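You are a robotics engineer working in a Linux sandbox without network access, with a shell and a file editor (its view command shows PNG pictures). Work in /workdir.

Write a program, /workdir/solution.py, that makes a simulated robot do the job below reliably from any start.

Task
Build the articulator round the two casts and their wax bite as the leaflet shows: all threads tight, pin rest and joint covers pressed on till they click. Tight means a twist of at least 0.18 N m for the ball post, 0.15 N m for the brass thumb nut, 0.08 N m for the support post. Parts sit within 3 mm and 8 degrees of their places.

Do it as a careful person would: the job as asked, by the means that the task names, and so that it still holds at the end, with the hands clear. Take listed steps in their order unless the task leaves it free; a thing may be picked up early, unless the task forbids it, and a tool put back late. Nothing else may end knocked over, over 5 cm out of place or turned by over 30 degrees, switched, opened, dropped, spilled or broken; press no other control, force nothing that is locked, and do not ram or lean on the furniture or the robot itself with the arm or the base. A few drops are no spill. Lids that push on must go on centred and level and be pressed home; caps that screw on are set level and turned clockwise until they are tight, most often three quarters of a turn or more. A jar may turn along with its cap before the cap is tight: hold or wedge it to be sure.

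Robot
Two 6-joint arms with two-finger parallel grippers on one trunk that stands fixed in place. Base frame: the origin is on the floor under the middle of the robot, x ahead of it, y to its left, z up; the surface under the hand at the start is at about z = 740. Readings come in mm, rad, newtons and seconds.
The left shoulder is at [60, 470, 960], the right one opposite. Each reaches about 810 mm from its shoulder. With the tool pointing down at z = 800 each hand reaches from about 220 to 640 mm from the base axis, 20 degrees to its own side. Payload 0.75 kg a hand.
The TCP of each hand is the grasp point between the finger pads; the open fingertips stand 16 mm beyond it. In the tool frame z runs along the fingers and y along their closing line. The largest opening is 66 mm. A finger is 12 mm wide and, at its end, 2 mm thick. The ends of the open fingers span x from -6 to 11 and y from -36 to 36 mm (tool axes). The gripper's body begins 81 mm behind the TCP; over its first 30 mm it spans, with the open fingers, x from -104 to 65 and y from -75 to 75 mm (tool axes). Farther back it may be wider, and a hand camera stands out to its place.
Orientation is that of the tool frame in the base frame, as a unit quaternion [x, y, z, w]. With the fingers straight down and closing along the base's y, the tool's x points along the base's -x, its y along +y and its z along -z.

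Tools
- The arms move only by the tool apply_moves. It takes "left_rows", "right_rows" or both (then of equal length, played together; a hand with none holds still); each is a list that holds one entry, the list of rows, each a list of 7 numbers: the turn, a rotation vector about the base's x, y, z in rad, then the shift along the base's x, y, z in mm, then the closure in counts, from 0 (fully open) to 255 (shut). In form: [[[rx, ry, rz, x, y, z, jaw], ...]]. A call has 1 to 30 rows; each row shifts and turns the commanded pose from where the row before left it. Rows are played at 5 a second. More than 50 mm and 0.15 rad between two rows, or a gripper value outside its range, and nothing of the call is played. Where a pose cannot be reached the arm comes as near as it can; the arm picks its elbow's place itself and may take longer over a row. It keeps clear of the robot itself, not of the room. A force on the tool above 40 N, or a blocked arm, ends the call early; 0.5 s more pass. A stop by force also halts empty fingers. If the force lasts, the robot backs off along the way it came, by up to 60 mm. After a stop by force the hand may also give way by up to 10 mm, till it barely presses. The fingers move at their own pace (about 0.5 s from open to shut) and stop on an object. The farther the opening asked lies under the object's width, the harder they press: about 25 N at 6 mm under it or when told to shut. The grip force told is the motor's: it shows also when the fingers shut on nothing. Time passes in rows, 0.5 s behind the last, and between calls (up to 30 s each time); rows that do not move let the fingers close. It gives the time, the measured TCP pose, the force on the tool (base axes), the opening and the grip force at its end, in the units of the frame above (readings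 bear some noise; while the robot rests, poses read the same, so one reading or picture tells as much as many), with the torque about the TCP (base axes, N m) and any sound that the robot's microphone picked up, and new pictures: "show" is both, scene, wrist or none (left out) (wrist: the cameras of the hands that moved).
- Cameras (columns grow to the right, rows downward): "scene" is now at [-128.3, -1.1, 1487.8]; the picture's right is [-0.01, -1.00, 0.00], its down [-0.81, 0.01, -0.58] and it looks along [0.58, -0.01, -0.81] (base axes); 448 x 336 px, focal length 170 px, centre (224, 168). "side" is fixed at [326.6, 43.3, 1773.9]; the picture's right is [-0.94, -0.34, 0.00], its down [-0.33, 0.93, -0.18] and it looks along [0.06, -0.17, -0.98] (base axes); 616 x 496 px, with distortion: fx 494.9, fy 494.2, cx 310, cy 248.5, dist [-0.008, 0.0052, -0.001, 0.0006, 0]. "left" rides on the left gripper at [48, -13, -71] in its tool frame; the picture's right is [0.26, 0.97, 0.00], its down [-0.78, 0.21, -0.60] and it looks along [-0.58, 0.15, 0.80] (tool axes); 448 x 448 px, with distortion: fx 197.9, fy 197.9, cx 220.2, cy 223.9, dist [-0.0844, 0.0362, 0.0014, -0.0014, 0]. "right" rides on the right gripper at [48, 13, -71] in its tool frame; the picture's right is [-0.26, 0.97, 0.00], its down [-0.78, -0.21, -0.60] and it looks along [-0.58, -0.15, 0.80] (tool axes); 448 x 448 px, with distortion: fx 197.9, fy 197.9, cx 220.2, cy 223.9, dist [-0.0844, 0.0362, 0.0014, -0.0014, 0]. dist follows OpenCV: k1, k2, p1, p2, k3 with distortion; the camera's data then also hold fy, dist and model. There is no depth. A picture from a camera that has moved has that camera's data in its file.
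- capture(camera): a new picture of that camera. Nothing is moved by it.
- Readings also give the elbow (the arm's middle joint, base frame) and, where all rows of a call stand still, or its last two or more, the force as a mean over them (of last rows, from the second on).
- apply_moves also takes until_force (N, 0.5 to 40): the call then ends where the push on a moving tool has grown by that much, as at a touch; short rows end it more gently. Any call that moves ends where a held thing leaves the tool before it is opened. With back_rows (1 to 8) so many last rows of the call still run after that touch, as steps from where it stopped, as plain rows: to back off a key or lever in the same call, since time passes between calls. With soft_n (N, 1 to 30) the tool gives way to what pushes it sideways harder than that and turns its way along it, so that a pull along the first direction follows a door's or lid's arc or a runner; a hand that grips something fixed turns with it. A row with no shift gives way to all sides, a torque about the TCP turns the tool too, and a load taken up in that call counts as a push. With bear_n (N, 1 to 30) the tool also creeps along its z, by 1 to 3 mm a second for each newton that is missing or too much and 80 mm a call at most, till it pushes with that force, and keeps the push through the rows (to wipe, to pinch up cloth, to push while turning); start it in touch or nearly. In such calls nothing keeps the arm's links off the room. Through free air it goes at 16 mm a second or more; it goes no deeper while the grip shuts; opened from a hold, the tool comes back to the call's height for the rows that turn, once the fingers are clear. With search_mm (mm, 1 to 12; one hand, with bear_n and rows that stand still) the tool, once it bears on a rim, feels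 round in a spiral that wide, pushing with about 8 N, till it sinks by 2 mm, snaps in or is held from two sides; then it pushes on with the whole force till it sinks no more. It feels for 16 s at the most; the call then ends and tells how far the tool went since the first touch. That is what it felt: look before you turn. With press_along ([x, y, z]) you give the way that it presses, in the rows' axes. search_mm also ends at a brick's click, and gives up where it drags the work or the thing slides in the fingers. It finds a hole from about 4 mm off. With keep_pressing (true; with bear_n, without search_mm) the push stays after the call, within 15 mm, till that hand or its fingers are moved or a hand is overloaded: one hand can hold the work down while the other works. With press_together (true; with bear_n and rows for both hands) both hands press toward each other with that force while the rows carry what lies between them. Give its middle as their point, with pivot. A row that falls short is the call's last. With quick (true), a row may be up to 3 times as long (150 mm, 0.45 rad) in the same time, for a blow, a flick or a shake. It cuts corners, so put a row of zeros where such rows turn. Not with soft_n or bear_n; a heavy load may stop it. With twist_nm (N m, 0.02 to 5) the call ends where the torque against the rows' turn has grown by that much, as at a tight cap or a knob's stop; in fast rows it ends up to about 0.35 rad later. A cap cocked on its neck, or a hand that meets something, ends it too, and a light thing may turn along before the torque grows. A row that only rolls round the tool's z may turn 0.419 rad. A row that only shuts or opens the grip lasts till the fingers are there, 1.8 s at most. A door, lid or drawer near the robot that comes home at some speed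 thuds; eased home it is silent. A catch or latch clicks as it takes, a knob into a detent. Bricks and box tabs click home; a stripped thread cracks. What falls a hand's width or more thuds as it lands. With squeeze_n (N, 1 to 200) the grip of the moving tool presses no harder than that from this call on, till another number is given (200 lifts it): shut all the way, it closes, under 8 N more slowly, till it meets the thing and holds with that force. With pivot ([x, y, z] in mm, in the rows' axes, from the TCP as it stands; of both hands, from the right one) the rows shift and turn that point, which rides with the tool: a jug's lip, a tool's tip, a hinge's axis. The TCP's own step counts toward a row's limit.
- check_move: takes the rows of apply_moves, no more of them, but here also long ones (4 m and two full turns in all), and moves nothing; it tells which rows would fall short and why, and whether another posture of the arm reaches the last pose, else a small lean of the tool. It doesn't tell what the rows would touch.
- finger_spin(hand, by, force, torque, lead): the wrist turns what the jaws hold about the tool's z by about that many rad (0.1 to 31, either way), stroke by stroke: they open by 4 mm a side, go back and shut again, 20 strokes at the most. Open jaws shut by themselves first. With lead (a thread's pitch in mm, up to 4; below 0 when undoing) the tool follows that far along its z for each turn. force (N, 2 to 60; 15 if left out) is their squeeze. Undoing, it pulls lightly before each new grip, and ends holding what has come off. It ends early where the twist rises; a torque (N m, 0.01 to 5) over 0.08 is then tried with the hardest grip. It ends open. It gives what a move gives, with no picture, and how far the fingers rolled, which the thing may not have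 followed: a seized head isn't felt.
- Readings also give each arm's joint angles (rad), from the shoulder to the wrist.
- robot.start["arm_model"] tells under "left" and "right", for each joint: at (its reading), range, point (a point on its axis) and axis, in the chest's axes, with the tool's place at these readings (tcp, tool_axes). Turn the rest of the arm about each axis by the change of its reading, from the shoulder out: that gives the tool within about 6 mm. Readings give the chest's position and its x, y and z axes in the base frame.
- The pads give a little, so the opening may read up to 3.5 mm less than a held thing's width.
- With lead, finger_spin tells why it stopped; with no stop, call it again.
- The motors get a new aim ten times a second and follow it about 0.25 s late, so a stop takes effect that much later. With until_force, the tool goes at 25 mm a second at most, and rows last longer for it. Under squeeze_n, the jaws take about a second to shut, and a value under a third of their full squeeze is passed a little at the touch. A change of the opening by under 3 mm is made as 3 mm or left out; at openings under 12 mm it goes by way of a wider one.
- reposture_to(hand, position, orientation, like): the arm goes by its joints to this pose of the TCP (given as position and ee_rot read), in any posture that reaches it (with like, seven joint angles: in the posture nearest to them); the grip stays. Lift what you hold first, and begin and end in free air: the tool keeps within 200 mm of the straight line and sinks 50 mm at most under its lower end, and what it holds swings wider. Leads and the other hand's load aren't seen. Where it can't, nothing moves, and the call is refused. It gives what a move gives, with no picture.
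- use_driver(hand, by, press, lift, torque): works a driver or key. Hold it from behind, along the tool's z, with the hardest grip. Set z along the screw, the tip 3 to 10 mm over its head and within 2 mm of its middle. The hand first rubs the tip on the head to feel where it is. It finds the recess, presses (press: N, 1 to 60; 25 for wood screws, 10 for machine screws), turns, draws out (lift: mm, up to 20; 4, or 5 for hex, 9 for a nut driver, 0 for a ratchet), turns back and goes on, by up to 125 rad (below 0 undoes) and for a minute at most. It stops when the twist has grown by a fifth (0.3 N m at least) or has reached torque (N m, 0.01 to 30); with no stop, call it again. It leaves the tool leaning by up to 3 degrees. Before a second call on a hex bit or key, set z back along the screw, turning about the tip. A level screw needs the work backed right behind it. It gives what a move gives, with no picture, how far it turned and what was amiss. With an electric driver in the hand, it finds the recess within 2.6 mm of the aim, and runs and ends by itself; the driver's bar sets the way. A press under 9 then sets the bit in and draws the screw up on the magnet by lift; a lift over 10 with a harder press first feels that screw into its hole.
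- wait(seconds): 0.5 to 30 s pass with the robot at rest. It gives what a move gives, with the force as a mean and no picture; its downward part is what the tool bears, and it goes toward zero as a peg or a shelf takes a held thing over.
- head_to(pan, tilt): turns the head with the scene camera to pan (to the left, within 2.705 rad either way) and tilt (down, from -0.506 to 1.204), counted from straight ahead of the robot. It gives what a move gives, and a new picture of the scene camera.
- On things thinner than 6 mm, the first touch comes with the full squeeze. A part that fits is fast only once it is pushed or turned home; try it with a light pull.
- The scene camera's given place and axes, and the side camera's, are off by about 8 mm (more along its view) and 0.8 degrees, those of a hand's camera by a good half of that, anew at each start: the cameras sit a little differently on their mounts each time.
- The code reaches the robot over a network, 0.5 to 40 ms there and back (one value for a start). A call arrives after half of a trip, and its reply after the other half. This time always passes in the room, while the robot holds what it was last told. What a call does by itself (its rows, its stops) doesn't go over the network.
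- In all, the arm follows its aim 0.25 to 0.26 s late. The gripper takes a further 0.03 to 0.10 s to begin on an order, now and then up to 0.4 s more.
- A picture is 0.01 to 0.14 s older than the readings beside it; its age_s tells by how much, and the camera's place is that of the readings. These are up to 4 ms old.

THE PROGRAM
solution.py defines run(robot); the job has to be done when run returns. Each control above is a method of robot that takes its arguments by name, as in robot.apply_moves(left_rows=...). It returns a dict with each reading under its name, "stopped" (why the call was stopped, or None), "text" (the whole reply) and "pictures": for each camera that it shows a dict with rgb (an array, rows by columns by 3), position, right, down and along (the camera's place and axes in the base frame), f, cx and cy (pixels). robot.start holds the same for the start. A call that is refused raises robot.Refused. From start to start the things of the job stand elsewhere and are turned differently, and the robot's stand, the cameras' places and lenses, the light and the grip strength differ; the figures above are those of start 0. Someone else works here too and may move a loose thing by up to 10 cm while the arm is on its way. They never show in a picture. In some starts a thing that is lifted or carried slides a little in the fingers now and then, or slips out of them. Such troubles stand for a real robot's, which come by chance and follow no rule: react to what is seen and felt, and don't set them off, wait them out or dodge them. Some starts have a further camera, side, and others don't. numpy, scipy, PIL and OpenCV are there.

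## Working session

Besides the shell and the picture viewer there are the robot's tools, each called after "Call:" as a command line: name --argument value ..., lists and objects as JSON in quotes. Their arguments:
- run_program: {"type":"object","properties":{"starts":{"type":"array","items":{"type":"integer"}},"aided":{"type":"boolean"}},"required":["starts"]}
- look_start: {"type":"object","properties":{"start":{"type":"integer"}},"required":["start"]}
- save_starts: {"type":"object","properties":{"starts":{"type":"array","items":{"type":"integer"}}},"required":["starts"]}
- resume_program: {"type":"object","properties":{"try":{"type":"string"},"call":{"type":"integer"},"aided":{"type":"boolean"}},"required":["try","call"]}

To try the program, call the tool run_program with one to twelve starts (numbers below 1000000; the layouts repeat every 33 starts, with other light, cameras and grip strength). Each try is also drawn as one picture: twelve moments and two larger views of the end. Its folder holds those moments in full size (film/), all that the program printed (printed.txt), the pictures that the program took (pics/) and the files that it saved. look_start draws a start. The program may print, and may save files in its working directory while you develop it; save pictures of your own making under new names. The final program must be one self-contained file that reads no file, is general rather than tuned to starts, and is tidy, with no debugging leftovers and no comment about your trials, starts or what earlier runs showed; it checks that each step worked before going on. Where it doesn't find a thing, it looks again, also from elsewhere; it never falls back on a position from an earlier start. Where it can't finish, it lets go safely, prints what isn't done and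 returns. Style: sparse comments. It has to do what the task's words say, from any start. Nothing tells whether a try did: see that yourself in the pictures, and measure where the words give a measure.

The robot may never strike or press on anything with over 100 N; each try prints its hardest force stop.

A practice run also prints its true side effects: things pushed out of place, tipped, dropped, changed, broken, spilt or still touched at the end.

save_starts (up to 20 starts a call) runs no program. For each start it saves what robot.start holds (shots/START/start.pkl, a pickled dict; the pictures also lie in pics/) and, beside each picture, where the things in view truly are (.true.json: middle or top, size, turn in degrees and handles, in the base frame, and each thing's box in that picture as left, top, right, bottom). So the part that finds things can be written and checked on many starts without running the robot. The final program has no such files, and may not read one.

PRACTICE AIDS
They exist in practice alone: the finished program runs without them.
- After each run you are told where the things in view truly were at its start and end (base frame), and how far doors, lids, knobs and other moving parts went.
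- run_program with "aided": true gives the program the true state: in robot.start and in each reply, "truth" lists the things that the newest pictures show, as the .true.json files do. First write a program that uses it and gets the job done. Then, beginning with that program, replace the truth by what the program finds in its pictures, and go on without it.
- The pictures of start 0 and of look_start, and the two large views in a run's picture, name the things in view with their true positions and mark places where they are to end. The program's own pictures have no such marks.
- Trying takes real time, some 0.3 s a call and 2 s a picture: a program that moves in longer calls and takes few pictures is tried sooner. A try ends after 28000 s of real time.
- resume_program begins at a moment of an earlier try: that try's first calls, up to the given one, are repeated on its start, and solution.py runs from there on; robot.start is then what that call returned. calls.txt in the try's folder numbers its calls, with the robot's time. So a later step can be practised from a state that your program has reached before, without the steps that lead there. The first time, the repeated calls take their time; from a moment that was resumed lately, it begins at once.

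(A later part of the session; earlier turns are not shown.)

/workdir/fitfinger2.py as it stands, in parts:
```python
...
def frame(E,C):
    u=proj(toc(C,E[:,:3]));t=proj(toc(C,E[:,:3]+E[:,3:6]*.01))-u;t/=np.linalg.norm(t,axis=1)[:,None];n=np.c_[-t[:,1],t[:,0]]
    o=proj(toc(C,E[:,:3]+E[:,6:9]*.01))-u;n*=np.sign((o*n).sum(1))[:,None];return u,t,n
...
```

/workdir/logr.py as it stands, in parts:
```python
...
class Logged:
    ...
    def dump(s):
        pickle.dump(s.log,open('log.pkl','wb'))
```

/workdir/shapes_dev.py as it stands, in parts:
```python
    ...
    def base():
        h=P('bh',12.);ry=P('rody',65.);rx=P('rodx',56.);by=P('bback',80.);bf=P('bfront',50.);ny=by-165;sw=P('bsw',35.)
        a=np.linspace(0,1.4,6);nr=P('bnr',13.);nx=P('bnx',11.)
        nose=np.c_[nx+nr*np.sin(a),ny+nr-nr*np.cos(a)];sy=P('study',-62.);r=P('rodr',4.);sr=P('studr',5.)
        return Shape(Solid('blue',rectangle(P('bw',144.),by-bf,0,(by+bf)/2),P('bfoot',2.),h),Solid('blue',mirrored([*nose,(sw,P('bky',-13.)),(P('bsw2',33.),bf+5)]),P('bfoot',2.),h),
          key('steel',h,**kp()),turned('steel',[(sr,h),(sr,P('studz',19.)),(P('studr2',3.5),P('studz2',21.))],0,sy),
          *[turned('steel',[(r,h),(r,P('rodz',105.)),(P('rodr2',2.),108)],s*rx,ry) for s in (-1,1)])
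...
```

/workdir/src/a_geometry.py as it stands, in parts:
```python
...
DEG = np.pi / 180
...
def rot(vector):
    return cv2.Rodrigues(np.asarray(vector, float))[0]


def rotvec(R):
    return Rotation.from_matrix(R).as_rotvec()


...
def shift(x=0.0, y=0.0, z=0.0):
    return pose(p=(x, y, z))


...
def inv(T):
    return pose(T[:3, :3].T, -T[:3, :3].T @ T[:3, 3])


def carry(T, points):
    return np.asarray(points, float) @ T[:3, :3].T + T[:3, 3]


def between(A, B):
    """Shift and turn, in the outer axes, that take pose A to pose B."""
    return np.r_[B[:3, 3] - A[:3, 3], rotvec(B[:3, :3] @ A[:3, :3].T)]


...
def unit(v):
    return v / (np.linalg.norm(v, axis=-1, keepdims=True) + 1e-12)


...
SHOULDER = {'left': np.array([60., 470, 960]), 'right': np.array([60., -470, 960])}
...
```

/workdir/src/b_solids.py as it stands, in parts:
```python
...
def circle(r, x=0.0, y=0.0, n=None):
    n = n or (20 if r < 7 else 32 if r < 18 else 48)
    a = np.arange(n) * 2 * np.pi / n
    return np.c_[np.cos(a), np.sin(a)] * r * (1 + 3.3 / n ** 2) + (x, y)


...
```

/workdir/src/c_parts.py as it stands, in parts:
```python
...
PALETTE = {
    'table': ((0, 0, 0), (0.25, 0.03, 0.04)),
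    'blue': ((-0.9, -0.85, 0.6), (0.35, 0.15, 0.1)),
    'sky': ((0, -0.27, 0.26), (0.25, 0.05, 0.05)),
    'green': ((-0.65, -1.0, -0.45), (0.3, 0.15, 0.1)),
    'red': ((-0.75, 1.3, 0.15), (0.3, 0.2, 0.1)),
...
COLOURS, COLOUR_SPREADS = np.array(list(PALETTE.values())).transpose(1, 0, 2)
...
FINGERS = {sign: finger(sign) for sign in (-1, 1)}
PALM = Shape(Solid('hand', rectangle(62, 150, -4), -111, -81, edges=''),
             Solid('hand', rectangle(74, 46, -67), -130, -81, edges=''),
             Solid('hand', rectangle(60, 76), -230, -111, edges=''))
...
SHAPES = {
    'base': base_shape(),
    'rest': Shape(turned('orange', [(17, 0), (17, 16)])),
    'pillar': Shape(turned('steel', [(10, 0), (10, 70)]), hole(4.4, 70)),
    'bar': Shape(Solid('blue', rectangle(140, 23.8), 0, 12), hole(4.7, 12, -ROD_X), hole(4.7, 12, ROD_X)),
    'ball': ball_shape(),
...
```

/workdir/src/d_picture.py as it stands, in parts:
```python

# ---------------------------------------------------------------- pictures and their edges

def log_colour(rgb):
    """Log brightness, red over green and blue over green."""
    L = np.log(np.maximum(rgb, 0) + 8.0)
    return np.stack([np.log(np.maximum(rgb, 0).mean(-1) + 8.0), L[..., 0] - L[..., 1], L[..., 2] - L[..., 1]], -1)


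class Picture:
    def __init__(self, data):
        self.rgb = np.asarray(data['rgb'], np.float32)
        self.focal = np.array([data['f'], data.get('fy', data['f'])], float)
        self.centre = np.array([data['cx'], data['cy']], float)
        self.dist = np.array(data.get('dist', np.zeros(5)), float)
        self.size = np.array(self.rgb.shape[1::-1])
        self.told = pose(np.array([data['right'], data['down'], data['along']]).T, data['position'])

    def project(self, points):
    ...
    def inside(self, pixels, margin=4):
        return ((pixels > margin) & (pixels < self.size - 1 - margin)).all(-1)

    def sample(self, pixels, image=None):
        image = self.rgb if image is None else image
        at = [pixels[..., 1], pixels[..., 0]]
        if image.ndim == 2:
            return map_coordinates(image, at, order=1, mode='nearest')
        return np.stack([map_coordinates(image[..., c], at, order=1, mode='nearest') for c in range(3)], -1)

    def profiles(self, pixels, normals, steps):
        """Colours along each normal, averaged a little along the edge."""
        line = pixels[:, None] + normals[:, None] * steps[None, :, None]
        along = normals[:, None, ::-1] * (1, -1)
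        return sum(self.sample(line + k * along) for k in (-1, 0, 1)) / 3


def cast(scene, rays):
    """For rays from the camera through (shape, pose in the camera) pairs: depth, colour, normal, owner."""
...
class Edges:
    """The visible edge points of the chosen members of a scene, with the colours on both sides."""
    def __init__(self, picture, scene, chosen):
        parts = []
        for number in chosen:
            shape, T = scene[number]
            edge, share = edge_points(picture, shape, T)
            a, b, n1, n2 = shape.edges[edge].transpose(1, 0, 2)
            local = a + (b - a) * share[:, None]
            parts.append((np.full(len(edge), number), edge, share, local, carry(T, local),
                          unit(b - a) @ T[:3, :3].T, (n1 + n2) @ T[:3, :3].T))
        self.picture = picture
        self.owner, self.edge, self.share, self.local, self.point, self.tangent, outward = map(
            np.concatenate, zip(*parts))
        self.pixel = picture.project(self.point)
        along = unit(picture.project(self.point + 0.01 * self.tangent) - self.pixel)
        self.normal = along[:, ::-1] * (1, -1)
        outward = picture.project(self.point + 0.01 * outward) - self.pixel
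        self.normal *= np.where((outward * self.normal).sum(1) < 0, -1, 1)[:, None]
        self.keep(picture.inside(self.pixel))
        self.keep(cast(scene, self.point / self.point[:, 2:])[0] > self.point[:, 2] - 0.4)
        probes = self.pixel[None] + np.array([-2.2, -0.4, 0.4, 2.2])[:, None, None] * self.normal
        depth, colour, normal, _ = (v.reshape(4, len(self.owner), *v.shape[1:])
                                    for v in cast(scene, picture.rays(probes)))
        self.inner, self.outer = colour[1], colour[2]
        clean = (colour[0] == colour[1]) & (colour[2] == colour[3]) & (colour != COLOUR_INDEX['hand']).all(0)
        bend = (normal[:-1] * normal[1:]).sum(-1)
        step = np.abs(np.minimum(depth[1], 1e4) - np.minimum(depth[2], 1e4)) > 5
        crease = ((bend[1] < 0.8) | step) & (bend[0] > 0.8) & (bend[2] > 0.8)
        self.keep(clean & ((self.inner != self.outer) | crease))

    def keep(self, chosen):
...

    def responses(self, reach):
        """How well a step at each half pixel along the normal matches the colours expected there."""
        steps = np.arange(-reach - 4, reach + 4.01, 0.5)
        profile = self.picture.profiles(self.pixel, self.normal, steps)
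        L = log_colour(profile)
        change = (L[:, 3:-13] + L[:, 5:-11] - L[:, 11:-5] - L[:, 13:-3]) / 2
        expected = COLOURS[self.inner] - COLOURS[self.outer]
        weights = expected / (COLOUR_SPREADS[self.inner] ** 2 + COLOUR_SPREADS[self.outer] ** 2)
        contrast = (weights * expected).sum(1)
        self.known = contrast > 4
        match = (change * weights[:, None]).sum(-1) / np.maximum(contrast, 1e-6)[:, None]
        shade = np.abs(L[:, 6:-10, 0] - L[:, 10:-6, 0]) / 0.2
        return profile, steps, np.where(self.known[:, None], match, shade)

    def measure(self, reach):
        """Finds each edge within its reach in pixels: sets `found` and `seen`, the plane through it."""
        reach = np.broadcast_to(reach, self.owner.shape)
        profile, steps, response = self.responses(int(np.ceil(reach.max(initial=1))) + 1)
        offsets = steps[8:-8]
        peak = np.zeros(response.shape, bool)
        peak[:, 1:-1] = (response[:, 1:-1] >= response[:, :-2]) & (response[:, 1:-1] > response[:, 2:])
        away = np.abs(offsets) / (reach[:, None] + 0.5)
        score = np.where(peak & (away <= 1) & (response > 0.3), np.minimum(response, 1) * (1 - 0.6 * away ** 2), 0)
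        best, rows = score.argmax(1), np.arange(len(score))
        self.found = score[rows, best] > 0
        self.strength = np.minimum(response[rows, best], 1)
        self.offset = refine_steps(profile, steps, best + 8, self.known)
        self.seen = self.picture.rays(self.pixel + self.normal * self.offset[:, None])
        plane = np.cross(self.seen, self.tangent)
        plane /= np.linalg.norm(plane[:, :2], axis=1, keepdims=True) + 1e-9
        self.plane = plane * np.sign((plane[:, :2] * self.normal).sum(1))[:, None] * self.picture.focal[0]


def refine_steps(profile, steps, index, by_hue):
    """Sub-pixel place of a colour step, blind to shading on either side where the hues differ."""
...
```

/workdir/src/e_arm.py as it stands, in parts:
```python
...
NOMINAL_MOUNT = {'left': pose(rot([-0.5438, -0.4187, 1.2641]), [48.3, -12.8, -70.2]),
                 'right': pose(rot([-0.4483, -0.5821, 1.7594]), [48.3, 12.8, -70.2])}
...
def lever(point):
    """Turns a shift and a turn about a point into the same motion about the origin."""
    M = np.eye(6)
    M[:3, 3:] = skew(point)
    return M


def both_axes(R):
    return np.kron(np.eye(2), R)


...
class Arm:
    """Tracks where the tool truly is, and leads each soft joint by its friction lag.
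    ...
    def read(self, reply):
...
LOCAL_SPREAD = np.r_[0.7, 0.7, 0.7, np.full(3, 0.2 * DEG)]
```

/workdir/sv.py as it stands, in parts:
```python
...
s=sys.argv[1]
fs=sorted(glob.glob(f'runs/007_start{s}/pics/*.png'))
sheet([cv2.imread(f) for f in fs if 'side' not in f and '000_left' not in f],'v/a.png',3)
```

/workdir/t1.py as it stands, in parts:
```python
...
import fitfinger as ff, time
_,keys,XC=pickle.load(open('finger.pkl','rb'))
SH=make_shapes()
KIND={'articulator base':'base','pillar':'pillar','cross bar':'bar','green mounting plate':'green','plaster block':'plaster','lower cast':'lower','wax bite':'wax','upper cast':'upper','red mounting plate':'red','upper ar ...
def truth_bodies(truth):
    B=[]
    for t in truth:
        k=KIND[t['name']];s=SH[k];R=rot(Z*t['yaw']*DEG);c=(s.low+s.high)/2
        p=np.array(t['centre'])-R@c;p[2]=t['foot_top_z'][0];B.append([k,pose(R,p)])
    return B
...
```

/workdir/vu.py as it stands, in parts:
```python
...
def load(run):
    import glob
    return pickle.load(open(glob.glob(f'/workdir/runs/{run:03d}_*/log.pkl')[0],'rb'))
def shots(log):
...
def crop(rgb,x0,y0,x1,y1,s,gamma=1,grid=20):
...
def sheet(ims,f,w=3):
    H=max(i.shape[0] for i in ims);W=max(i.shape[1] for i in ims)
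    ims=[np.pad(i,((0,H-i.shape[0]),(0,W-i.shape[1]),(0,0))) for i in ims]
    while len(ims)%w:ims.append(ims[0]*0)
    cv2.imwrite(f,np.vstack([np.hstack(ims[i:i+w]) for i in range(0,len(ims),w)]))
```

```bash
cd /workdir && python - <<'E'
import re
s=open('src/d_picture.py').read()
s=s.replace('''        self.told = pose(np.array([data['right'], data['down'], data['along']]).T, data['position'])
''','''        self.soft = log_colour(cv2.GaussianBlur(self.rgb, (0, 0), 0.9)).astype(np.float32)
''')
old=s[s.index("    def responses(self, reach):"):s.index("    def measure(self, reach):")]
new='''    def responses(self, reach):
        """How well a step at each half pixel along the normal matches the colours expected there."""
        steps = np.arange(-reach - 4, reach + 4.01, 0.5)
        profile = self.picture.profiles(self.pixel, self.normal, steps)
        L = log_colour(profile)
        change = (L[:, 3:-13] + L[:, 5:-11] - L[:, 11:-5] - L[:, 13:-3]) / 2
        shade = np.abs(L[:, 6:-10, 0] - L[:, 10:-6, 0]) / 0.2
        return profile, steps, np.where(self.known[:, None], (change * self.weights[:, None]).sum(-1), shade)

    def search(self, shifts):
        """How well the edges match the picture when they are moved by each of these whole pixels."""
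        chosen = np.unique(np.linspace(0, len(self.owner) - 1, 120).astype(int))
        known, soft = self.known[chosen], self.picture.soft
        sides = []
        for side in (-1.8, 1.8):
            at = np.rint(self.pixel[chosen] + side * self.normal[chosen]).astype(int)[:, None] + shifts
            at = np.clip(at, 0, self.picture.size - 1)
            sides.append(soft[at[..., 1], at[..., 0]])
        change = sides[0] - sides[1]
        match = np.where(known[:, None], (change * self.weights[chosen, None]).sum(-1), np.abs(change[..., 0]) / 0.4)
        return np.average(np.clip(np.minimum(match, 2.6 - match), 0, 1), 0, np.where(known, 1, 0.3))

'''
s=s.replace(old,new)
s=s.replace('''        self.keep(clean & ((self.inner != self.outer) | crease))
''','''        expected = COLOURS[self.inner] - COLOURS[self.outer]
        weights = expected / (COLOUR_SPREADS[self.inner] ** 2 + COLOUR_SPREADS[self.outer] ** 2)
        contrast = (weights * expected).sum(1)
        self.known, self.weights = contrast > 4, weights / np.maximum(contrast, 1e-6)[:, None]
        self.keep(clean & ((self.inner != self.outer) | crease))
''')
s+='''

def finger_outline(width):
    """Points on the fingers' outlines as the wrist camera sees them, their tangents and outward ways."""
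    lines = [((5.8, 0, 16), (0.1, 0, 16), (0, 1, 3), Z),
             ((-0.99, -0.06, 16), (-24.87, 6.54, -50), (0.04, 0.95, 24), -X),
             ((8.56, 2.4, 16), (18.97, 24.05, -35), (0.04, 0.75, 20), X + Z),
             ((24.29, 20, -42.07), (24.29, 30, -42.07), (0, 1, 6), X + Z)]
    found = []
    for mirror in np.array([[1, 1, 1], [1, -1, 1]]):
        for a, b, span, outward in lines:
            along = np.subtract(b, a)
            found += [np.array([a + along * t + Y * width / 2, unit(along), outward]) * mirror
                      for t in np.linspace(*span)]
    return np.array(found).transpose(1, 0, 2)


def fit_mount(nominal, views):
    """The camera's place on the hand, from the fingers' outlines in (picture, opening) pairs."""
    def projected(step, picture, width):
        T = inv(nominal @ pose(rot(step[3:]), step[:3]))
        points, tangents, outward = finger_outline(width)
        pixel, ahead, out = (picture.project(carry(T, points + 0.01 * v)) for v in (0, tangents, outward))
        normal = unit(ahead - pixel)[:, ::-1] * (1, -1)
        return pixel, normal * np.sign((normal * (out - pixel)).sum(1))[:, None]

    greys = [picture.rgb.mean(2) / np.percentile(picture.rgb.mean(2), 65) for picture, _ in views]
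    grid = np.mgrid[-9:9.1:1.5, -9:9.1:1.5, -18:18.1:2].reshape(3, -1).T
    scores = 0
    for (picture, width), grey in zip(views, greys):
        blurred, normal = cv2.GaussianBlur(np.minimum(grey, 0.6), (0, 0), 2), projected(np.zeros(6), picture, width)[1]
        pixel = picture.project(carry(inv(nominal), finger_outline(width)[0]) - grid[:, None])
        rise = picture.sample(pixel + 3 * normal, blurred) - picture.sample(pixel - 3 * normal, blurred)
        scores = scores + (rise * picture.inside(pixel, 0)).sum(1)
    step, prior = np.r_[grid[scores.argmax()], 0, 0, 0], np.diag(np.repeat([4, 0.006], 3) ** -2.0)
    for reach in (5, 4, 3, 2, 2, 2):
        A, b = prior.copy(), -prior @ step
        for (picture, width), grey in zip(views, greys):
            pixel, normal = projected(step, picture, width)
            steps = np.arange(-reach - 3, reach + 3.01, 0.5)
            profile = picture.profiles(pixel, normal, steps)
            shade = profile.mean(2) * grey.mean() / picture.rgb.mean()
            rise = (shade[:, 8:-4] - shade[:, 4:-8]) * (shade[:, 4:-8] < 0.55)
            offset = refine_steps(profile, steps, rise.argmax(1) + 6, np.zeros(len(pixel)))
            J = np.array([((projected(step + e, picture, width)[0] - pixel) * normal).sum(1)
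                          for e in np.eye(6) * 1e-4]).T / 1e-4
            weight = (rise.max(1) > 0.12) * picture.inside(pixel) / (0.06 + (offset / reach) ** 2)
            A, b = A + J.T @ (J * weight[:, None]), b + J.T @ (weight * offset)
        step = step + np.linalg.solve(A, b)
    return nominal @ pose(rot(step[3:]), step[:3])
'''
open('src/d_picture.py','w').write(s)
import numpy as np
c=np.array([14.29,0,-50.2]);v=np.array([48.3,0,-70.2])-c;d=np.linalg.norm(v);a=np.arctan2(v[2],v[0])+np.arccos(12.89/d);n=np.array([np.cos(a),0,np.sin(a)]);print(c+n*12.89,n)
E
cat > src/f_belief.py <<'E'


# ---------------------------------------------------------------- what is where

TABLE = 740.0


def spread(lateral=0.0, height=0.0, tilt=0.0, spin=0.0):
    """Standard deviations of a pose in its own axes, from mm and degrees."""
    return np.array([lateral, lateral, height, tilt * DEG, tilt * DEG, spin * DEG])


class Body:
    """A part, placed in the frame of what carries it: the bench (None), a hand or the base."""

    def __init__(self, kind, local):
        self.kind, self.shape, self.local = kind, SHAPES[kind], local
        self.parent, self.slot, self.fit = None, None, None

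    @property
    def pose(self):
        return self.local if self.parent is None else self.parent.pose @ self.local

    def correct(self, step):
        self.local = self.local @ pose(rot(step[3:]), step[:3])

    def twist(self, size):
        T = self.pose
        G = np.zeros((6, size)) if self.parent is None else self.parent.twist(size)
        G[:, self.slot] += lever(T[:3, 3]) @ both_axes(T[:3, :3])
        return G


class Belief:
    """One Kalman filter over the arms' errors and the poses of all parts."""

    def __init__(self, arms):
        self.arms, self.bodies, self.P = arms, [], np.zeros((0, 0))
        for arm in arms:
            self.grow(arm, arm.prior())

    def grow(self, member, covariance):
        n = len(self.P)
        self.P = np.pad(self.P, (0, len(covariance)))
        member.slot = np.arange(n, len(self.P))
        self.P[n:, n:] = covariance

    def add(self, body, sigma):
        self.grow(body, np.diag(sigma ** 2))
        self.bodies.append(body)

    def remove(self, body):
        self.bodies.remove(body)
        self.P = np.delete(np.delete(self.P, body.slot, 0), body.slot, 1)
        for other in self.bodies:
            other.slot = other.slot - 6 * (other.slot[0] > body.slot[0])

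    def state(self):
        return [arm.error.copy() for arm in self.arms], [body.local for body in self.bodies], self.P.copy()

    def restore(self, state):
        for arm, error in zip(self.arms, state[0]):
            arm.error = error.copy()
        for body, local in zip(self.bodies, state[1]):
            body.local = local
        self.P = state[2].copy()

    def correct(self, step):
        for member in self.arms + self.bodies:
            member.correct(step[member.slot])

    def loosen(self, body, sigma):
        self.P[body.slot, body.slot] += sigma ** 2

    def reset(self, body, parent, local, sigma):
        body.parent, body.local = parent, local
        self.P[body.slot], self.P[:, body.slot] = 0, 0
        self.loosen(body, sigma)

    def relative(self, body, other, axes=None):
        """How the body moves against the other with each entry, about its origin and in the given axes."""
        T, n = body.pose, len(self.P)
        G = body.twist(n) - (0 if other is None else other.twist(n))
        return both_axes((T[:3, :3] if axes is None else axes).T) @ lever(-T[:3, 3]) @ G

    def hand_over(self, body, parent, sigma):
        F = np.eye(len(self.P))
        F[body.slot] = self.relative(body, parent)
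        body.local, body.parent = body.pose if parent is None else inv(parent.pose) @ body.pose, parent
        self.P = F @ self.P @ F.T
        self.loosen(body, sigma)

    def fade(self, arm, before):
        """Lets an arm's local error go stale by the way it has come since joint angles `before`."""
        keep = np.exp(-np.linalg.norm((arm.q - before) * [1, 1, 1, 1, 1, 0.5]) / 0.6 - 0.01)
        local = arm.slot[arm.LOCAL]
        arm.error[arm.LOCAL] *= keep
        self.P[local] *= keep
        self.P[:, local] *= keep
        self.P[local, local] += (1 - keep ** 2) * LOCAL_SPREAD ** 2

    def update(self, H, miss, sigma):
        gain = self.P @ H.T @ np.linalg.inv(H @ self.P @ H.T + np.diag(np.square(sigma)))
        self.correct(gain @ miss)
        self.P -= gain @ H @ self.P
        self.P = (self.P + self.P.T) / 2

    def expect(self, body, other, local, sigma):
        """Takes it as known that the body has about this pose in the other's frame."""
        goal, T = local if other is None else other.pose @ local, body.pose
        self.update(self.relative(body, other), both_axes(T[:3, :3].T) @ between(T, goal), sigma)


class View:
    """One wrist picture, to which the belief is fitted."""
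    FLOOR = np.diag(spread(0.08, 0.15, 0.15, 0.1) ** 2)

    def __init__(self, belief, arm, picture):
        self.belief, self.arm, self.picture = belief, arm, picture

    @property
    def camera(self):
        return self.arm.pose @ self.arm.mount

    def scene(self):
        eye = inv(self.camera)
        scene = [(body.shape, eye @ body.pose) for body in self.belief.bodies]
        for arm in self.belief.arms:
            T = eye @ arm.pose
            scene += [(FINGERS[sign], T @ shift(y=sign * arm.width / 2)) for sign in FINGERS]
            scene += [(PALM, T)] * (arm is not self.arm)
        return scene

    def edges(self, bodies):
        return Edges(self.picture, self.scene(), [self.belief.bodies.index(body) for body in bodies])

    def in_sight(self, body):
        corners = carry(inv(self.camera) @ body.pose, body.shape.corners[::7])
        return (self.picture.inside(self.picture.project(corners)) & (corners[:, 2] < 480)).mean() > 0.25

    def align(self, body):
        """Pulls the belief to the best whole-pixel match of one body, where it is too vague for the edge fit."""
        camera = self.camera
        origin = carry(inv(camera), body.pose[:3, 3])
        middle = carry(inv(camera) @ body.pose, (body.shape.low + body.shape.high) / 2)
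        slope = (self.picture.project(middle + 0.01 * np.eye(3)) - self.picture.project(middle)).T / 0.01
        H = slope @ lever(origin - middle)[:3] @ self.belief.relative(body, self.arm, camera[:3, :3])
        S = H @ self.belief.P @ H.T + np.eye(2)
        if np.trace(S) < 7:
            return
        edges = self.edges([body])
        if len(edges.owner) < 12:
            return
        reach = int(min(3.5 * np.sqrt(np.trace(S)), 45))
        stride = 1 + (reach > 16)
        shifts = np.mgrid[-reach:reach + 1:stride, -reach:reach + 1:stride].reshape(2, -1).T
        away = ((shifts @ np.linalg.inv(S)) * shifts).sum(1)
        shifts, away = shifts[away < 16], away[away < 16]
        score = edges.search(shifts) - 0.01 * away
        if score.max() > 0.4:
            self.belief.update(H, shifts[score.argmax()], np.full(2, 1 + body.shape.high[0] / middle[2] * 5))

    def settle(self, bodies, rounds):
        """Iterated update from the bodies' edges. Sets each body's `fit`: the share of its outline found."""
        belief, total = self.belief, np.zeros(len(self.belief.P))
        P, n = belief.P, 6 * len(bodies)
        for round_left in reversed(range(rounds)):
            camera = self.camera
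            H = np.vstack([belief.relative(body, self.arm, camera[:3, :3]) for body in bodies])
            S = H @ belief.P @ H.T
            if round_left == rounds - 1:
                vague = S
            edges = self.edges(bodies)
            member = np.array([belief.bodies.index(body) for body in bodies])[:, None] == edges.owner
            which = member.argmax(0)
            origins = carry(inv(camera), [body.pose[:3, 3] for body in bodies])

            def slopes(plane):
                g = plane / edges.point[:, 2:]
                return np.c_[g, np.cross(edges.point - origins[which], g)]

            J = slopes(np.c_[edges.normal, -(edges.normal * edges.point[:, :2]).sum(1) / edges.point[:, 2]]
                       * self.picture.focal[0])
            blocks = np.array([vague[k:k + 6, k:k + 6] for k in range(0, n, 6)])
            sigma = np.sqrt(np.maximum(np.einsum('ni,nij,nj->n', J, blocks[which], J), 0))
            reach = np.clip(2.5 * sigma + 1.2, 1.6, 7)
            edges.measure(reach)
            J, miss = slopes(edges.plane), -(edges.plane * edges.point).sum(1) / edges.point[:, 2]
            trust = edges.found * edges.strength * np.where(edges.known, 1, 0.3) / 0.3 ** 2
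            trust = trust / (1 + (member @ edges.found) / 80)[which]
            rest, done = miss, H @ total
            for scale in (reach / 2, reach / 4 + 0.2, reach / 8 + 0.35, 0.5):
                A, b = np.zeros((n, n)), np.zeros(n)
                weight = trust / (1 + (rest / scale) ** 2) ** 1.5
                for k, own in enumerate(member):
                    at = slice(6 * k, 6 * k + 6)
                    A[at, at], b[at] = self.information(J[own], miss[own], weight[own])
                inverse = np.linalg.inv(np.eye(n) + A @ S)
                pull = inverse @ (b + A @ done)
                rest = miss - (J * (S @ pull - done).reshape(-1, 6)[which]).sum(1)
            step = P @ H.T @ pull
            belief.correct(step - total)
            total, vague = step, (S - S @ inverse @ A @ S) * 4 + vague * 0.15
        P = P - P @ H.T @ inverse @ A @ H @ P
        belief.P = (P + P.T) / 2
        good = edges.found & (np.abs(rest) < 1) & (edges.strength > 0.45)
        counts = np.where(edges.known, 1, 0.3)
        for body, own in zip(bodies, member):
            body.fit = (good * counts)[own].sum() / counts[own].sum() if counts[own].sum() > 8 else None

    def information(self, J, miss, weight):
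        """Normal equations of one body's edges, less what blur and model errors could explain."""
        total = weight.sum() + 0.25 ** -2
        swell = weight @ J
        A = J.T @ (J * weight[:, None]) - np.outer(swell, swell) / total
        b = J.T @ (weight * miss) - swell * (weight @ miss) / total
        soften = np.linalg.inv(np.eye(6) + A @ self.FLOOR)
        return soften @ A, soften @ b

    def track(self, bodies=None, rounds=3):
        """Fits the belief to the picture, leaving out bodies that aren't where they are believed to be."""
        for body in self.belief.bodies:
            body.fit = None
        bodies = [body for body in bodies or self.belief.bodies if self.in_sight(body)]
        start = self.belief.state()
        while bodies:
            for body in sorted(bodies, key=lambda body: PLAINNESS.index(body.kind)):
                self.align(body)
            self.settle(bodies, rounds)
            strays = [body for body in bodies if body.fit is not None and body.fit < 0.45]
            if not strays:
                break
            self.belief.restore(start)
            bodies = [body for body in bodies if body not in strays]


PLAINNESS = ('green', 'red', 'rest', 'upper', 'lower', 'wax', 'base', 'bar', 'arm', 'plaster', 'nut', 'ball',
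             'cover', 'holder', 'pin', 'pillar', 'support')
E
cat > dev.py <<'E'
import glob,pickle,json,time,sys,os
from vu import crop,sheet
for _f in sorted(glob.glob('/workdir/src/[a-z]_*.py')): exec(compile(open(_f).read(),_f,'exec'))
np.set_printoptions(precision=2,suppress=True,linewidth=200)
KIND={'articulator base':'base','pillar':'pillar','cross bar':'bar','green mounting plate':'green','plaster block':'plaster','lower cast':'lower','wax bite':'wax','upper cast':'upper','red mounting plate':'red','upper arm':'arm','guide pin':'pin','ball post':'ball','pin rest':'rest'}
def truth_pose(x):
    k=KIND[x['name']];s=SHAPES[k];R=rot(Z*x['yaw']*DEG);m=(s.low+s.high)/2;m[2]=0
    return k,pose(R,np.r_[x['centre'][:2],x['foot_top_z'][0]]-R@m)
def truths(s):
    t={}
    for c in ('side','scene','left','right'):
        f=f'/workdir/shots/{s%33}/pics/000_{c}.true.json'
        if os.path.exists(f):
            for x in json.load(open(f))['things']:
                if x['name'] in KIND: t[(x['name'],tuple(x['centre']))]=x
    return [truth_pose(x) for x in t.values()]
def replies(d):
    log=pickle.load(open(d+'/log.pkl','rb'));nums=sorted({int(os.path.basename(f)[:3]) for f in glob.glob(d+'/pics/*.png')})
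    k=0
    for n,kw,o in log:
        if o['pictures']:
            for h,p in o['pictures'].items(): p['rgb']=cv2.imread(f'{d}/pics/{nums[k]:03d}_{h}.png')[:,:,::-1]
            k+=1
    return log
def overlay(pic,E,s=2,box=(0,0,448,448),g=.8):
    a=crop(pic.rgb.astype(np.uint8),*box,s,g,0)
    for i in range(len(E.owner)):
        p=(E.pixel[i]-box[:2]+.5)*s;ok=E.found[i] and abs(E.offset[i])<1
        col=((0,255,0) if E.known[i] else (255,255,0)) if ok else ((0,0,255) if E.found[i] else (255,0,255))
        cv2.circle(a,tuple((p*16).astype(int)),16 if s>=2 else 8,col,-1,cv2.LINE_AA,4)
    return a[::-1,::-1].copy()
def show(view,**kw):
    E=view.edges([b for b in view.belief.bodies]);E.measure(2.);return overlay(view.picture,E,**kw)
S7=[0,4,5,7,9,11,14,16,20,23,27,30]
E
cat > t2.py <<'E'
from dev import *
P,keys,Xf=pickle.load(open('finger.pkl','rb'))
for s in S7[:5]:
    log=replies(f'runs/007_start{s}')
    for h in ('left','right'):
        V=[(Picture(o['pictures'][h]),66.) for n,kw,o in log if h in o['pictures']]
        f=lambda M:(lambda D:np.r_[D[:3,3],rotvec(D[:3,:3])/DEG])(inv(NOMINAL_MOUNT[h])@M)
        t=time.time();M=fit_mount(NOMINAL_MOUNT[h],V);t=time.time()-t
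        print(s,h,f(M),'old',Xf[keys.index((s,h))]*[1,1,1,57.3,57.3,57.3],'sd',np.std([f(fit_mount(NOMINAL_MOUNT[h],[v])) for v in V],0),round(t,2))
E
python t2.py
```

```text
[ 24.0955723   0.        -41.8332293] [0.76071158 0.         0.64909005]
0 left [ 0.07  4.99 -7.59 -0.05 -0.02  0.52] old [-0.05  5.03 -7.68 -0.05  0.04  0.51] sd [0.05 0.05 0.05 0.02 0.03 0.01] 0.37
0 right [ 0.01 -1.96  4.31  0.24 -0.33  0.02] old [ 0.01 -1.97  4.28  0.23 -0.32  0.03] sd [0.01 0.03 0.02 0.02 0.   0.01] 0.75
4 left [ 0.48 -2.47 -3.02 -0.06  0.13 -0.33] old [ 0.47 -2.55 -3.   -0.1   0.13 -0.33] sd [0.01 0.04 0.01 0.02 0.   0.01] 0.37
4 right [ 3.15  1.72 -6.66 -0.33 -0.51 -0.42] old [ 3.22  1.68 -6.72 -0.38 -0.53 -0.4 ] sd [0.08 0.06 0.04 0.06 0.04 0.01] 0.71
5 left [ 0.9  -1.95 -8.15  0.09  0.26  0.02] old [ 0.87 -2.01 -8.14  0.05  0.27  0.  ] sd [0.04 0.02 0.02 0.02 0.03 0.  ] 0.36
5 right [ 0.19 -0.    0.59 -0.1   0.29 -0.13] old [ 0.22  0.01  0.56 -0.1   0.27 -0.12] sd [0.03 0.04 0.04 0.02 0.02 0.01] 0.74
7 left [ 3.89  5.9   1.96 -0.04  0.34  0.16] old [ 3.84  5.87  1.95 -0.06  0.37  0.16] sd [0.03 0.02 0.02 0.01 0.02 0.01] 0.34
7 right [ 3.21  0.56 -2.19  0.13  0.49  0.12] old [ 3.26  0.51 -2.17  0.1   0.47  0.12] sd [0.06 0.03 0.02 0.03 0.03 0.02] 0.72
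9 left [ 0.51  4.08  5.76  0.2   0.64 -0.15] old [ 4.81  1.89 14.5   0.3  -0.44  0.55] sd [0.01 0.02 0.01 0.03 0.   0.01] 0.35
9 right [ 0.68 -0.6  -3.94  0.02  0.17 -0.02] old [ 0.72 -0.62 -3.93  0.01  0.15 -0.02] sd [0.06 0.04 0.04 0.02 0.03 0.01] 0.72
```

```bash
cd /workdir && sed -i 's/((24.29, 20, -42.07), (24.29, 30, -42.07)/((24.1, 20, -41.83), (24.1, 30, -41.83)/' src/d_picture.py && cat > t3.py <<'E'
from dev import *
out={}
for s in map(int,sys.argv[1:]):
    log=replies(f'runs/007_start{s}')
    A={h:Arm(h,log[0][2]) for h in SHOULDER};B=Belief(list(A.values()))
    for h,a in A.items(): a.mount=fit_mount(a.mount,[(Picture(log[0][2]['pictures'][h]),66.)])
    for k,T in truths(s): B.add(Body(k,T),spread(.5,.05,.05,.5) if k not in('pin','pillar') else spread(.5,.3,.5,.5))
    ims=[]
    for n,kw,o in log:
        for h,a in A.items():
            q=a.q.copy();a.read(o);B.fade(a,q)
            if h in o['pictures']:
                v=View(B,a,Picture(o['pictures'][h]));t=time.time();v.track(rounds=4);t=time.time()-t
                print(s,h,round(t,2),' '.join(f'{b.kind}:{b.fit:.2f}' for b in B.bodies if b.fit is not None))
                ims.append(show(v,s=1.5));out.setdefault(s,[]).append((v.picture,v.scene(),[b.fit for b in B.bodies],v.camera))
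    print([a.error[:6]/DEG for a in A.values()])
    sheet(ims,'v/a.png',3)
pickle.dump(out,open('pal.pkl','wb'))
E
python t3.py 0
```

```text
0 left 0.18 base:0.65 pillar:0.59 bar:0.74 wax:0.87 arm:0.70 pin:0.86 ball:0.70 ball:0.81 rest:0.97
0 right 0.18 base:0.95 bar:0.84 green:1.00 plaster:0.61 lower:1.00 wax:0.98 upper:0.95 plaster:0.57 red:0.80 arm:0.98 ball:0.68 rest:1.00
0 left 0.08 pillar:0.73 pillar:0.71 bar:0.53 arm:0.77 pin:0.86
0 left 0.06 pillar:0.76 pillar:0.67 arm:0.62 pin:0.88
0 right 0.12 green:1.00 lower:0.94 wax:0.87 upper:1.00 plaster:0.72 red:0.88
0 right 0.13 base:0.87 plaster:0.70 lower:1.00 upper:0.83 plaster:0.76 red:0.91
0 right 0.09 base:0.81 plaster:0.74 red:0.77
0 right 0.15 base:0.86 plaster:0.70 lower:1.00 upper:0.93 red:0.79 arm:0.85
0 right 0.18 base:0.87 bar:0.91 green:0.89 plaster:0.90 lower:0.95 wax:0.88 upper:0.90 plaster:0.57 arm:0.80 ball:0.94 ball:0.73 rest:1.00
[array([-0.17, -0.11, -0.23,  0.29,  2.23, -2.55]), array([-0.43,  0.17, -0.5 ,  1.56, -0.55, -0.98])]
```

View /workdir/v/a.png

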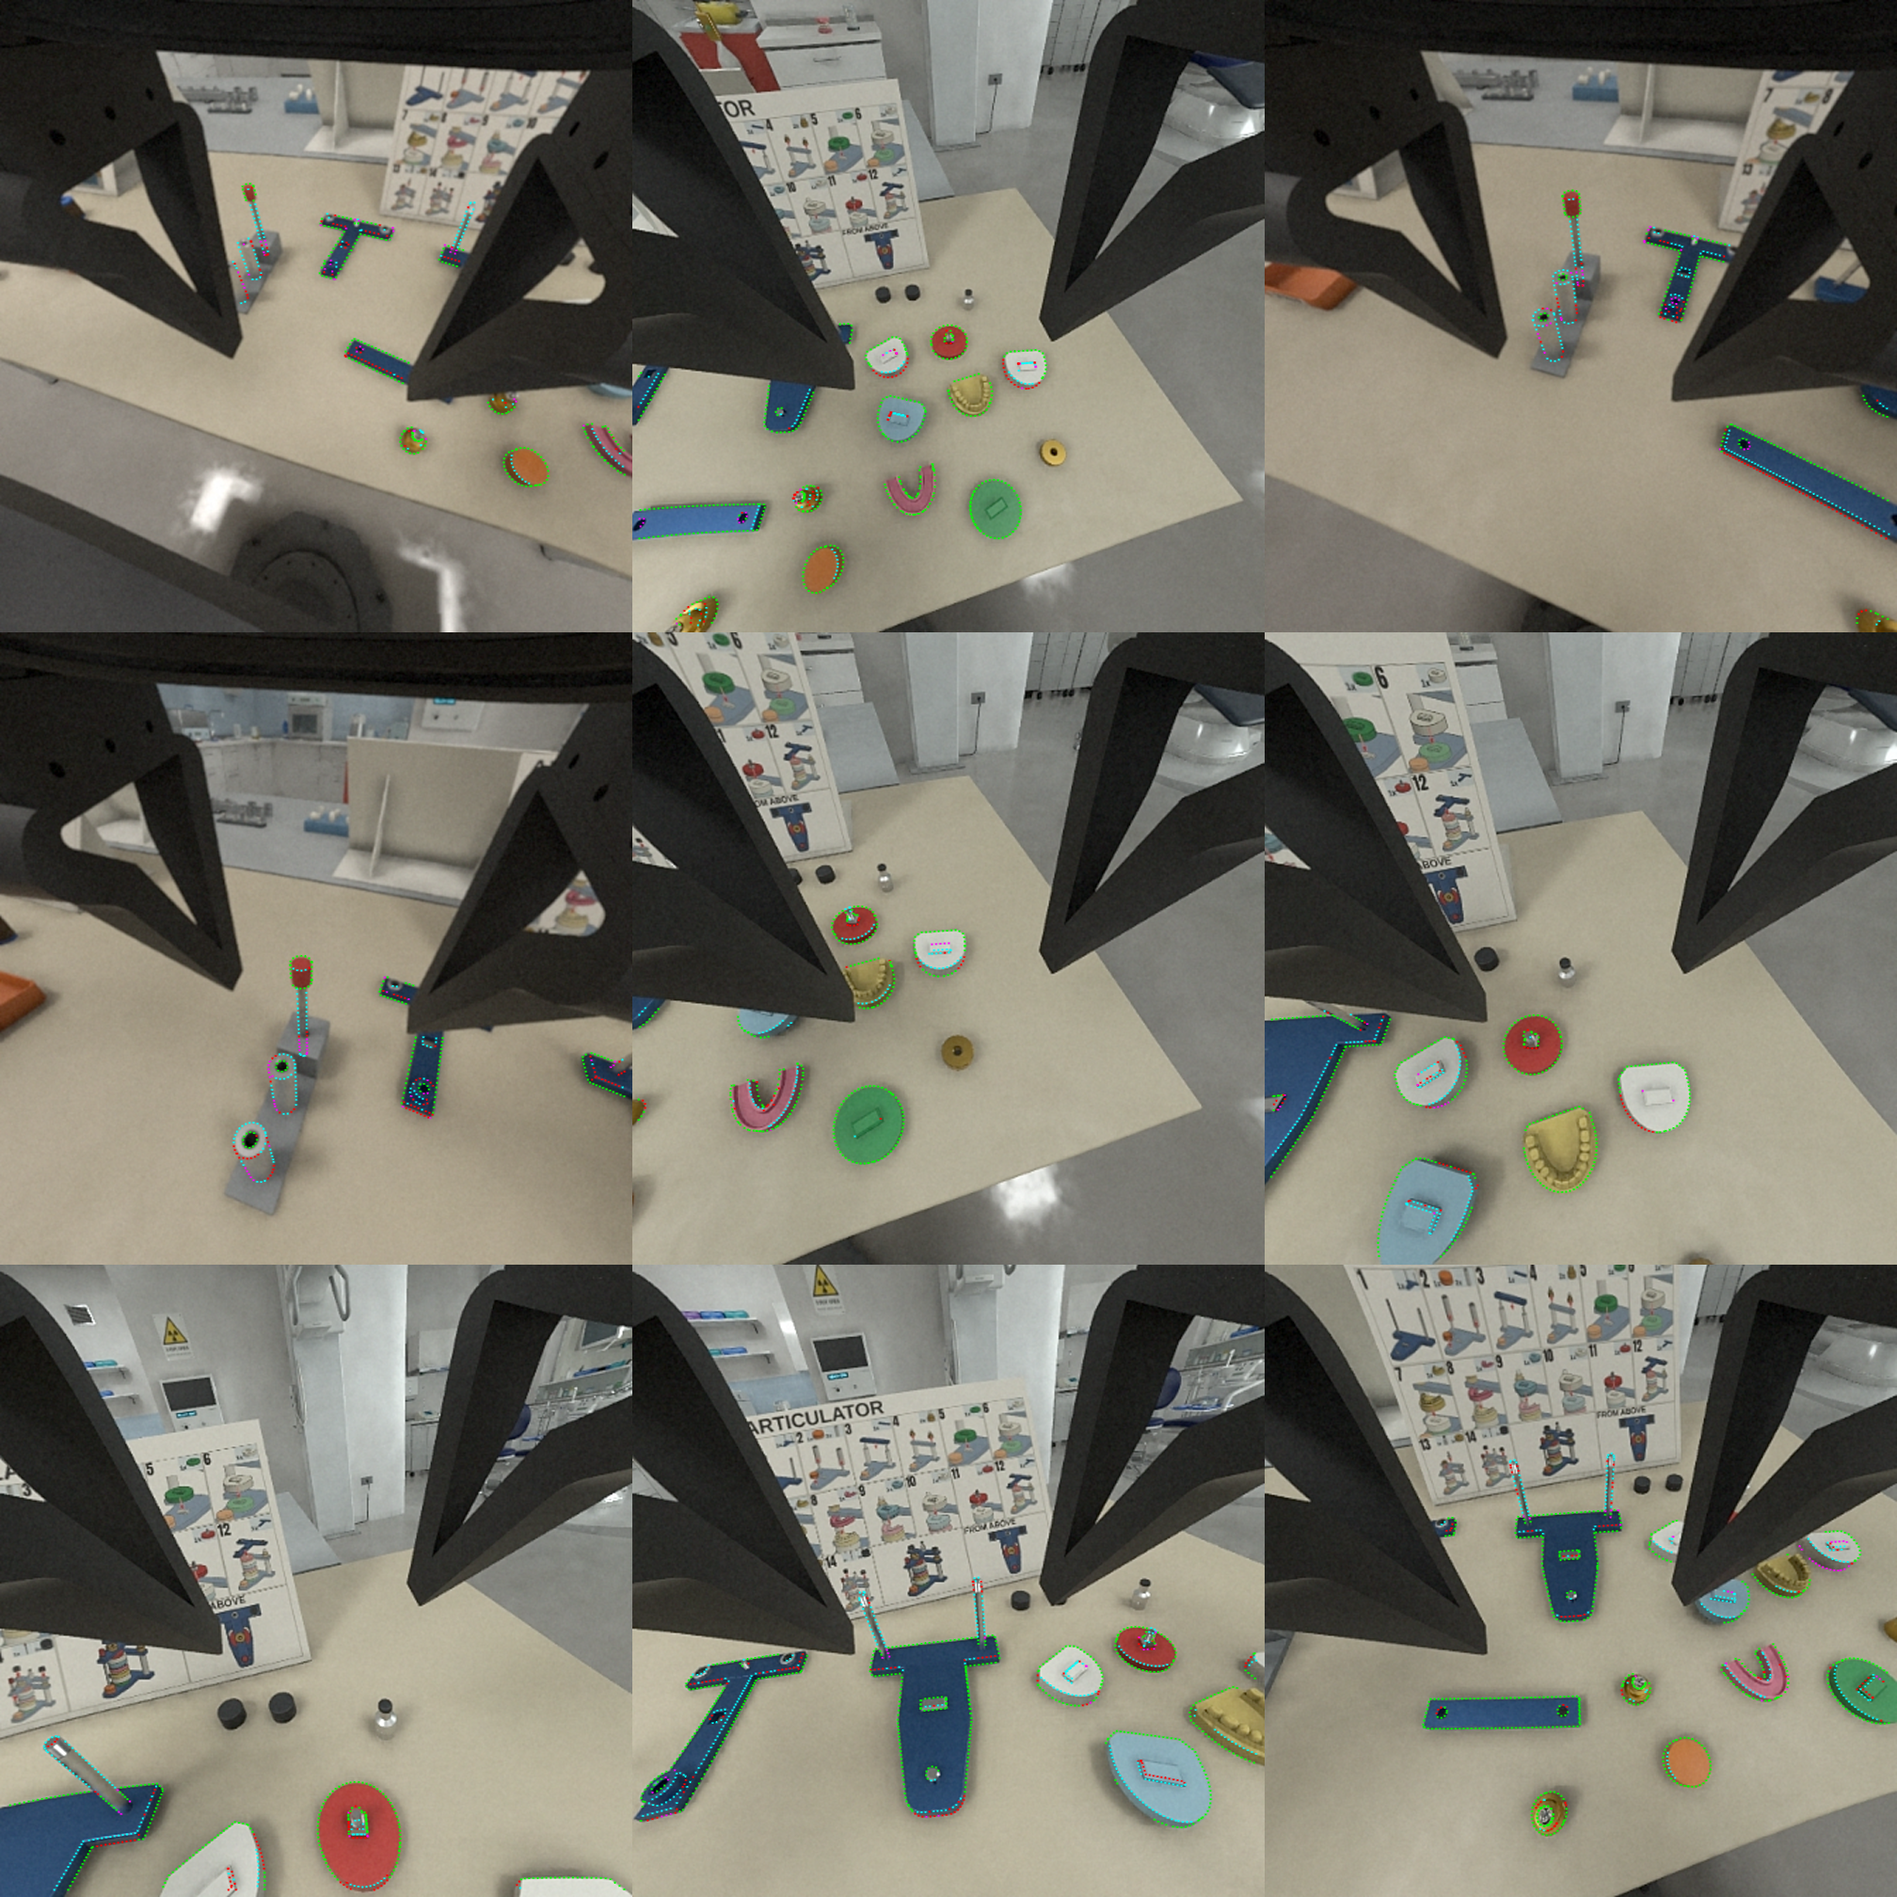

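```bash
cd /workdir && python t3.py 0 4 5 7 9 11 14 16 20 23 27 30 > t3.out; grep array t3.out; cat > pal.py <<'E'
from dev import *
out=pickle.load(open('pal.pkl','rb'))
names=list(PALETTE);allv={}
uv=np.mgrid[2:446:2,2:446:2].reshape(2,-1).T
for s,V in out.items():
    tabs=[]
    for pic,scene,fits,cam in V:
        rays=pic.rays(uv);d,c,nrm,own=cast(scene,rays);W=rays@cam[:3,:3].T;t=(740-cam[2,3])/np.minimum(W[:,2],-1e-3);p=cam[:3,3]+W*t[:,None]
        bench=(p[:,0]>310)&(p[:,0]<650)&(p[:,1]>-620)&(p[:,1]<400)
        img=(c+100*(own+1)).reshape(222,222).astype(np.float32);k=np.ones((3,3),np.uint8);core=(cv2.erode(img,k)==cv2.dilate(img,k)).ravel()
        L=pic.soft[uv[:,1],uv[:,0]];tab=np.median(L[(c==0)&bench],0);tabs.append(tab)
        ok=np.array([f is not None and f>.55 for f in fits]+[True]*10)[own]
        for i,n in enumerate(names):
            m=core&(c==i)&ok&(bench|(i>0))
            if m.sum()>3: allv.setdefault(n,[]).append((s,L[m][np.random.choice(m.sum(),60)]-tab))
    print(s,np.mean(tabs,0),np.std(tabs,0))
for n,v in allv.items():
    a=np.vstack([x for s,x in v]);print(n,len(a),np.median(a,0),'5-95',np.percentile(a,5,0),np.percentile(a,95,0),'guess',PALETTE[n][0])
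E
python pal.py
```

```text
[array([-0.17, -0.11, -0.23,  0.29,  2.23, -2.55]), array([-0.43,  0.17, -0.5 ,  1.56, -0.55, -0.98])]
[array([ 0.03,  0.25, -0.08,  0.16,  0.44, -1.76]), array([-0.29,  0.42,  0.12,  0.69,  2.58, -5.41])]
[array([-1.27,  0.24, -1.02,  3.62, -1.32, -0.8 ]), array([-0.5 ,  0.15, -0.05,  1.61,  1.65, -0.15])]
[array([ 0.34,  0.05,  0.28, -1.22,  0.84, -0.44]), array([ 0.64, -0.01,  0.37, -2.72,  1.13,  1.42])]
[array([ 0.65,  0.06, -0.02, -2.77,  2.3 ,  5.64]), array([ 1.06,  0.21, -0.3 , -3.77, -0.16,  0.98])]
[array([ 0.44, -0.15, -0.04, -2.62,  2.03,  4.76]), array([-0.04,  0.34, -0.4 ,  0.11,  2.53, -1.64])]
[array([-0.05,  0.73, -0.43, -0.42, -2.24, -0.8 ]), array([ 0.28,  0.25, -0.31, -0.94,  1.26, -0.89])]
[array([ 0.27, -0.25, -0.08, -0.97, -1.73, -0.05]), array([-0.85,  0.36, -0.11,  2.86, -0.05,  2.17])]
[array([ 0.26, -0.37,  0.46, -0.61, -0.28, -2.51]), array([ 0.52,  0.24, -0.14, -2.25,  0.1 ,  2.07])]
[array([-0.34,  0.24, -0.07,  1.21,  1.48,  3.35]), array([ 1.1 ,  0.43, -0.12, -3.52,  0.66,  1.55])]
[array([-0.75,  0.29, -0.22,  2.7 ,  0.93,  1.86]), array([-0.01,  0.04, -0.29, -0.22,  0.59,  3.84])]
[array([-1.  , -0.16,  0.09,  2.79, -0.23,  0.72]), array([ 0.49,  0.37, -0.72, -2.12, -0.73, -0.85])]
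0 [ 5.01  0.05 -0.16] [0.04 0.02 0.  ]
4 [ 5.07  0.05 -0.12] [0.1  0.01 0.01]
5 [ 5.04  0.08 -0.15] [0.05 0.01 0.01]
7 [ 5.13  0.05 -0.14] [0.09 0.01 0.01]
9 [ 5.23  0.11 -0.17] [0.09 0.01 0.02]
11 [ 5.    0.09 -0.2 ] [0.05 0.01 0.01]
14 [ 5.    0.1  -0.15] [0.06 0.01 0.  ]
16 [ 5.18  0.02 -0.09] [0.1  0.02 0.02]
20 [ 5.13  0.01 -0.08] [0.09 0.   0.01]
23 [ 5.07  0.07 -0.15] [0.05 0.01 0.01]
27 [ 5.    0.06 -0.13] [0.04 0.   0.01]
30 [ 5.09  0.08 -0.17] [0.07 0.03 0.02]
table 6480 [ 0.  0. -0.] 5-95 [-0.29 -0.01 -0.02] [0.11 0.01 0.02] guess (0, 0, 0)
blue 4680 [-0.92 -0.54  0.56] 5-95 [-1.18 -0.59  0.49] [-0.49 -0.43  0.6 ] guess (-0.9, -0.85, 0.6)
red 5280 [-0.59  0.98  0.04] 5-95 [-0.84  0.83 -0.02] [-0.44  1.06  0.08] guess (-0.75, 1.3, 0.15)
orange 2400 [-0.37  0.49 -0.48] 5-95 [-0.85  0.42 -0.63] [-0.12  0.53 -0.3 ] guess (-0.3, 0.6, -0.6)
pink 2700 [-0.31  0.53  0.29] 5-95 [-0.81  0.42  0.24] [-0.05  0.6   0.33] guess (-0.35, 0.7, 0.38)
brass 2280 [-0.72  0.23 -0.78] 5-95 [-0.99  0.15 -1.11] [-0.35  0.31 -0.6 ] guess (-0.7, 0.28, -1.1)
steel 3120 [-0.32 -0.03  0.08] 5-95 [-0.61 -0.09  0.01] [ 0.16 -0.    0.18] guess (-0.1, -0.04, 0.08)
hand 6480 [-1.44 -0.03  0.08] 5-95 [-2.02 -0.08  0.01] [-0.01  0.01  0.14] guess (-1.4, -0.04, 0.12)
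sky 3780 [-0.1  -0.28  0.22] 5-95 [-0.53 -0.3   0.17] [ 0.08 -0.23  0.24] guess (0, -0.27, 0.26)
green 2280 [-0.5  -0.78 -0.34] 5-95 [-0.78 -0.91 -0.4 ] [-0.29 -0.59 -0.25] guess (-0.65, -1.0, -0.45)
yellow 3300 [-0.33  0.07 -0.43] 5-95 [-0.81  0.04 -0.52] [-0.06  0.1  -0.37] guess (-0.25, 0.08, -0.55)
white 3900 [ 0.23 -0.05  0.1 ] 5-95 [-0.24 -0.08  0.06] [ 0.33 -0.03  0.11] guess (0.2, -0.05, 0.13)
hole 1560 [-1.79 -0.1   0.18] 5-95 [-2.26 -0.5   0.07] [-1.38 -0.02  0.54] guess (-1.5, -0.1, 0.1)
mirror 4020 [-0.34 -0.03  0.1 ] 5-95 [-0.67 -0.1  -0.  ] [-0.08  0.19  0.16] guess (-0.2, -0.1, 0.1)
gap 1320 [-1.28 -0.13  0.21] 5-95 [-1.9  -0.52  0.03] [-0.79 -0.01  0.52] guess (-0.8, -0.4, 0.3)
```

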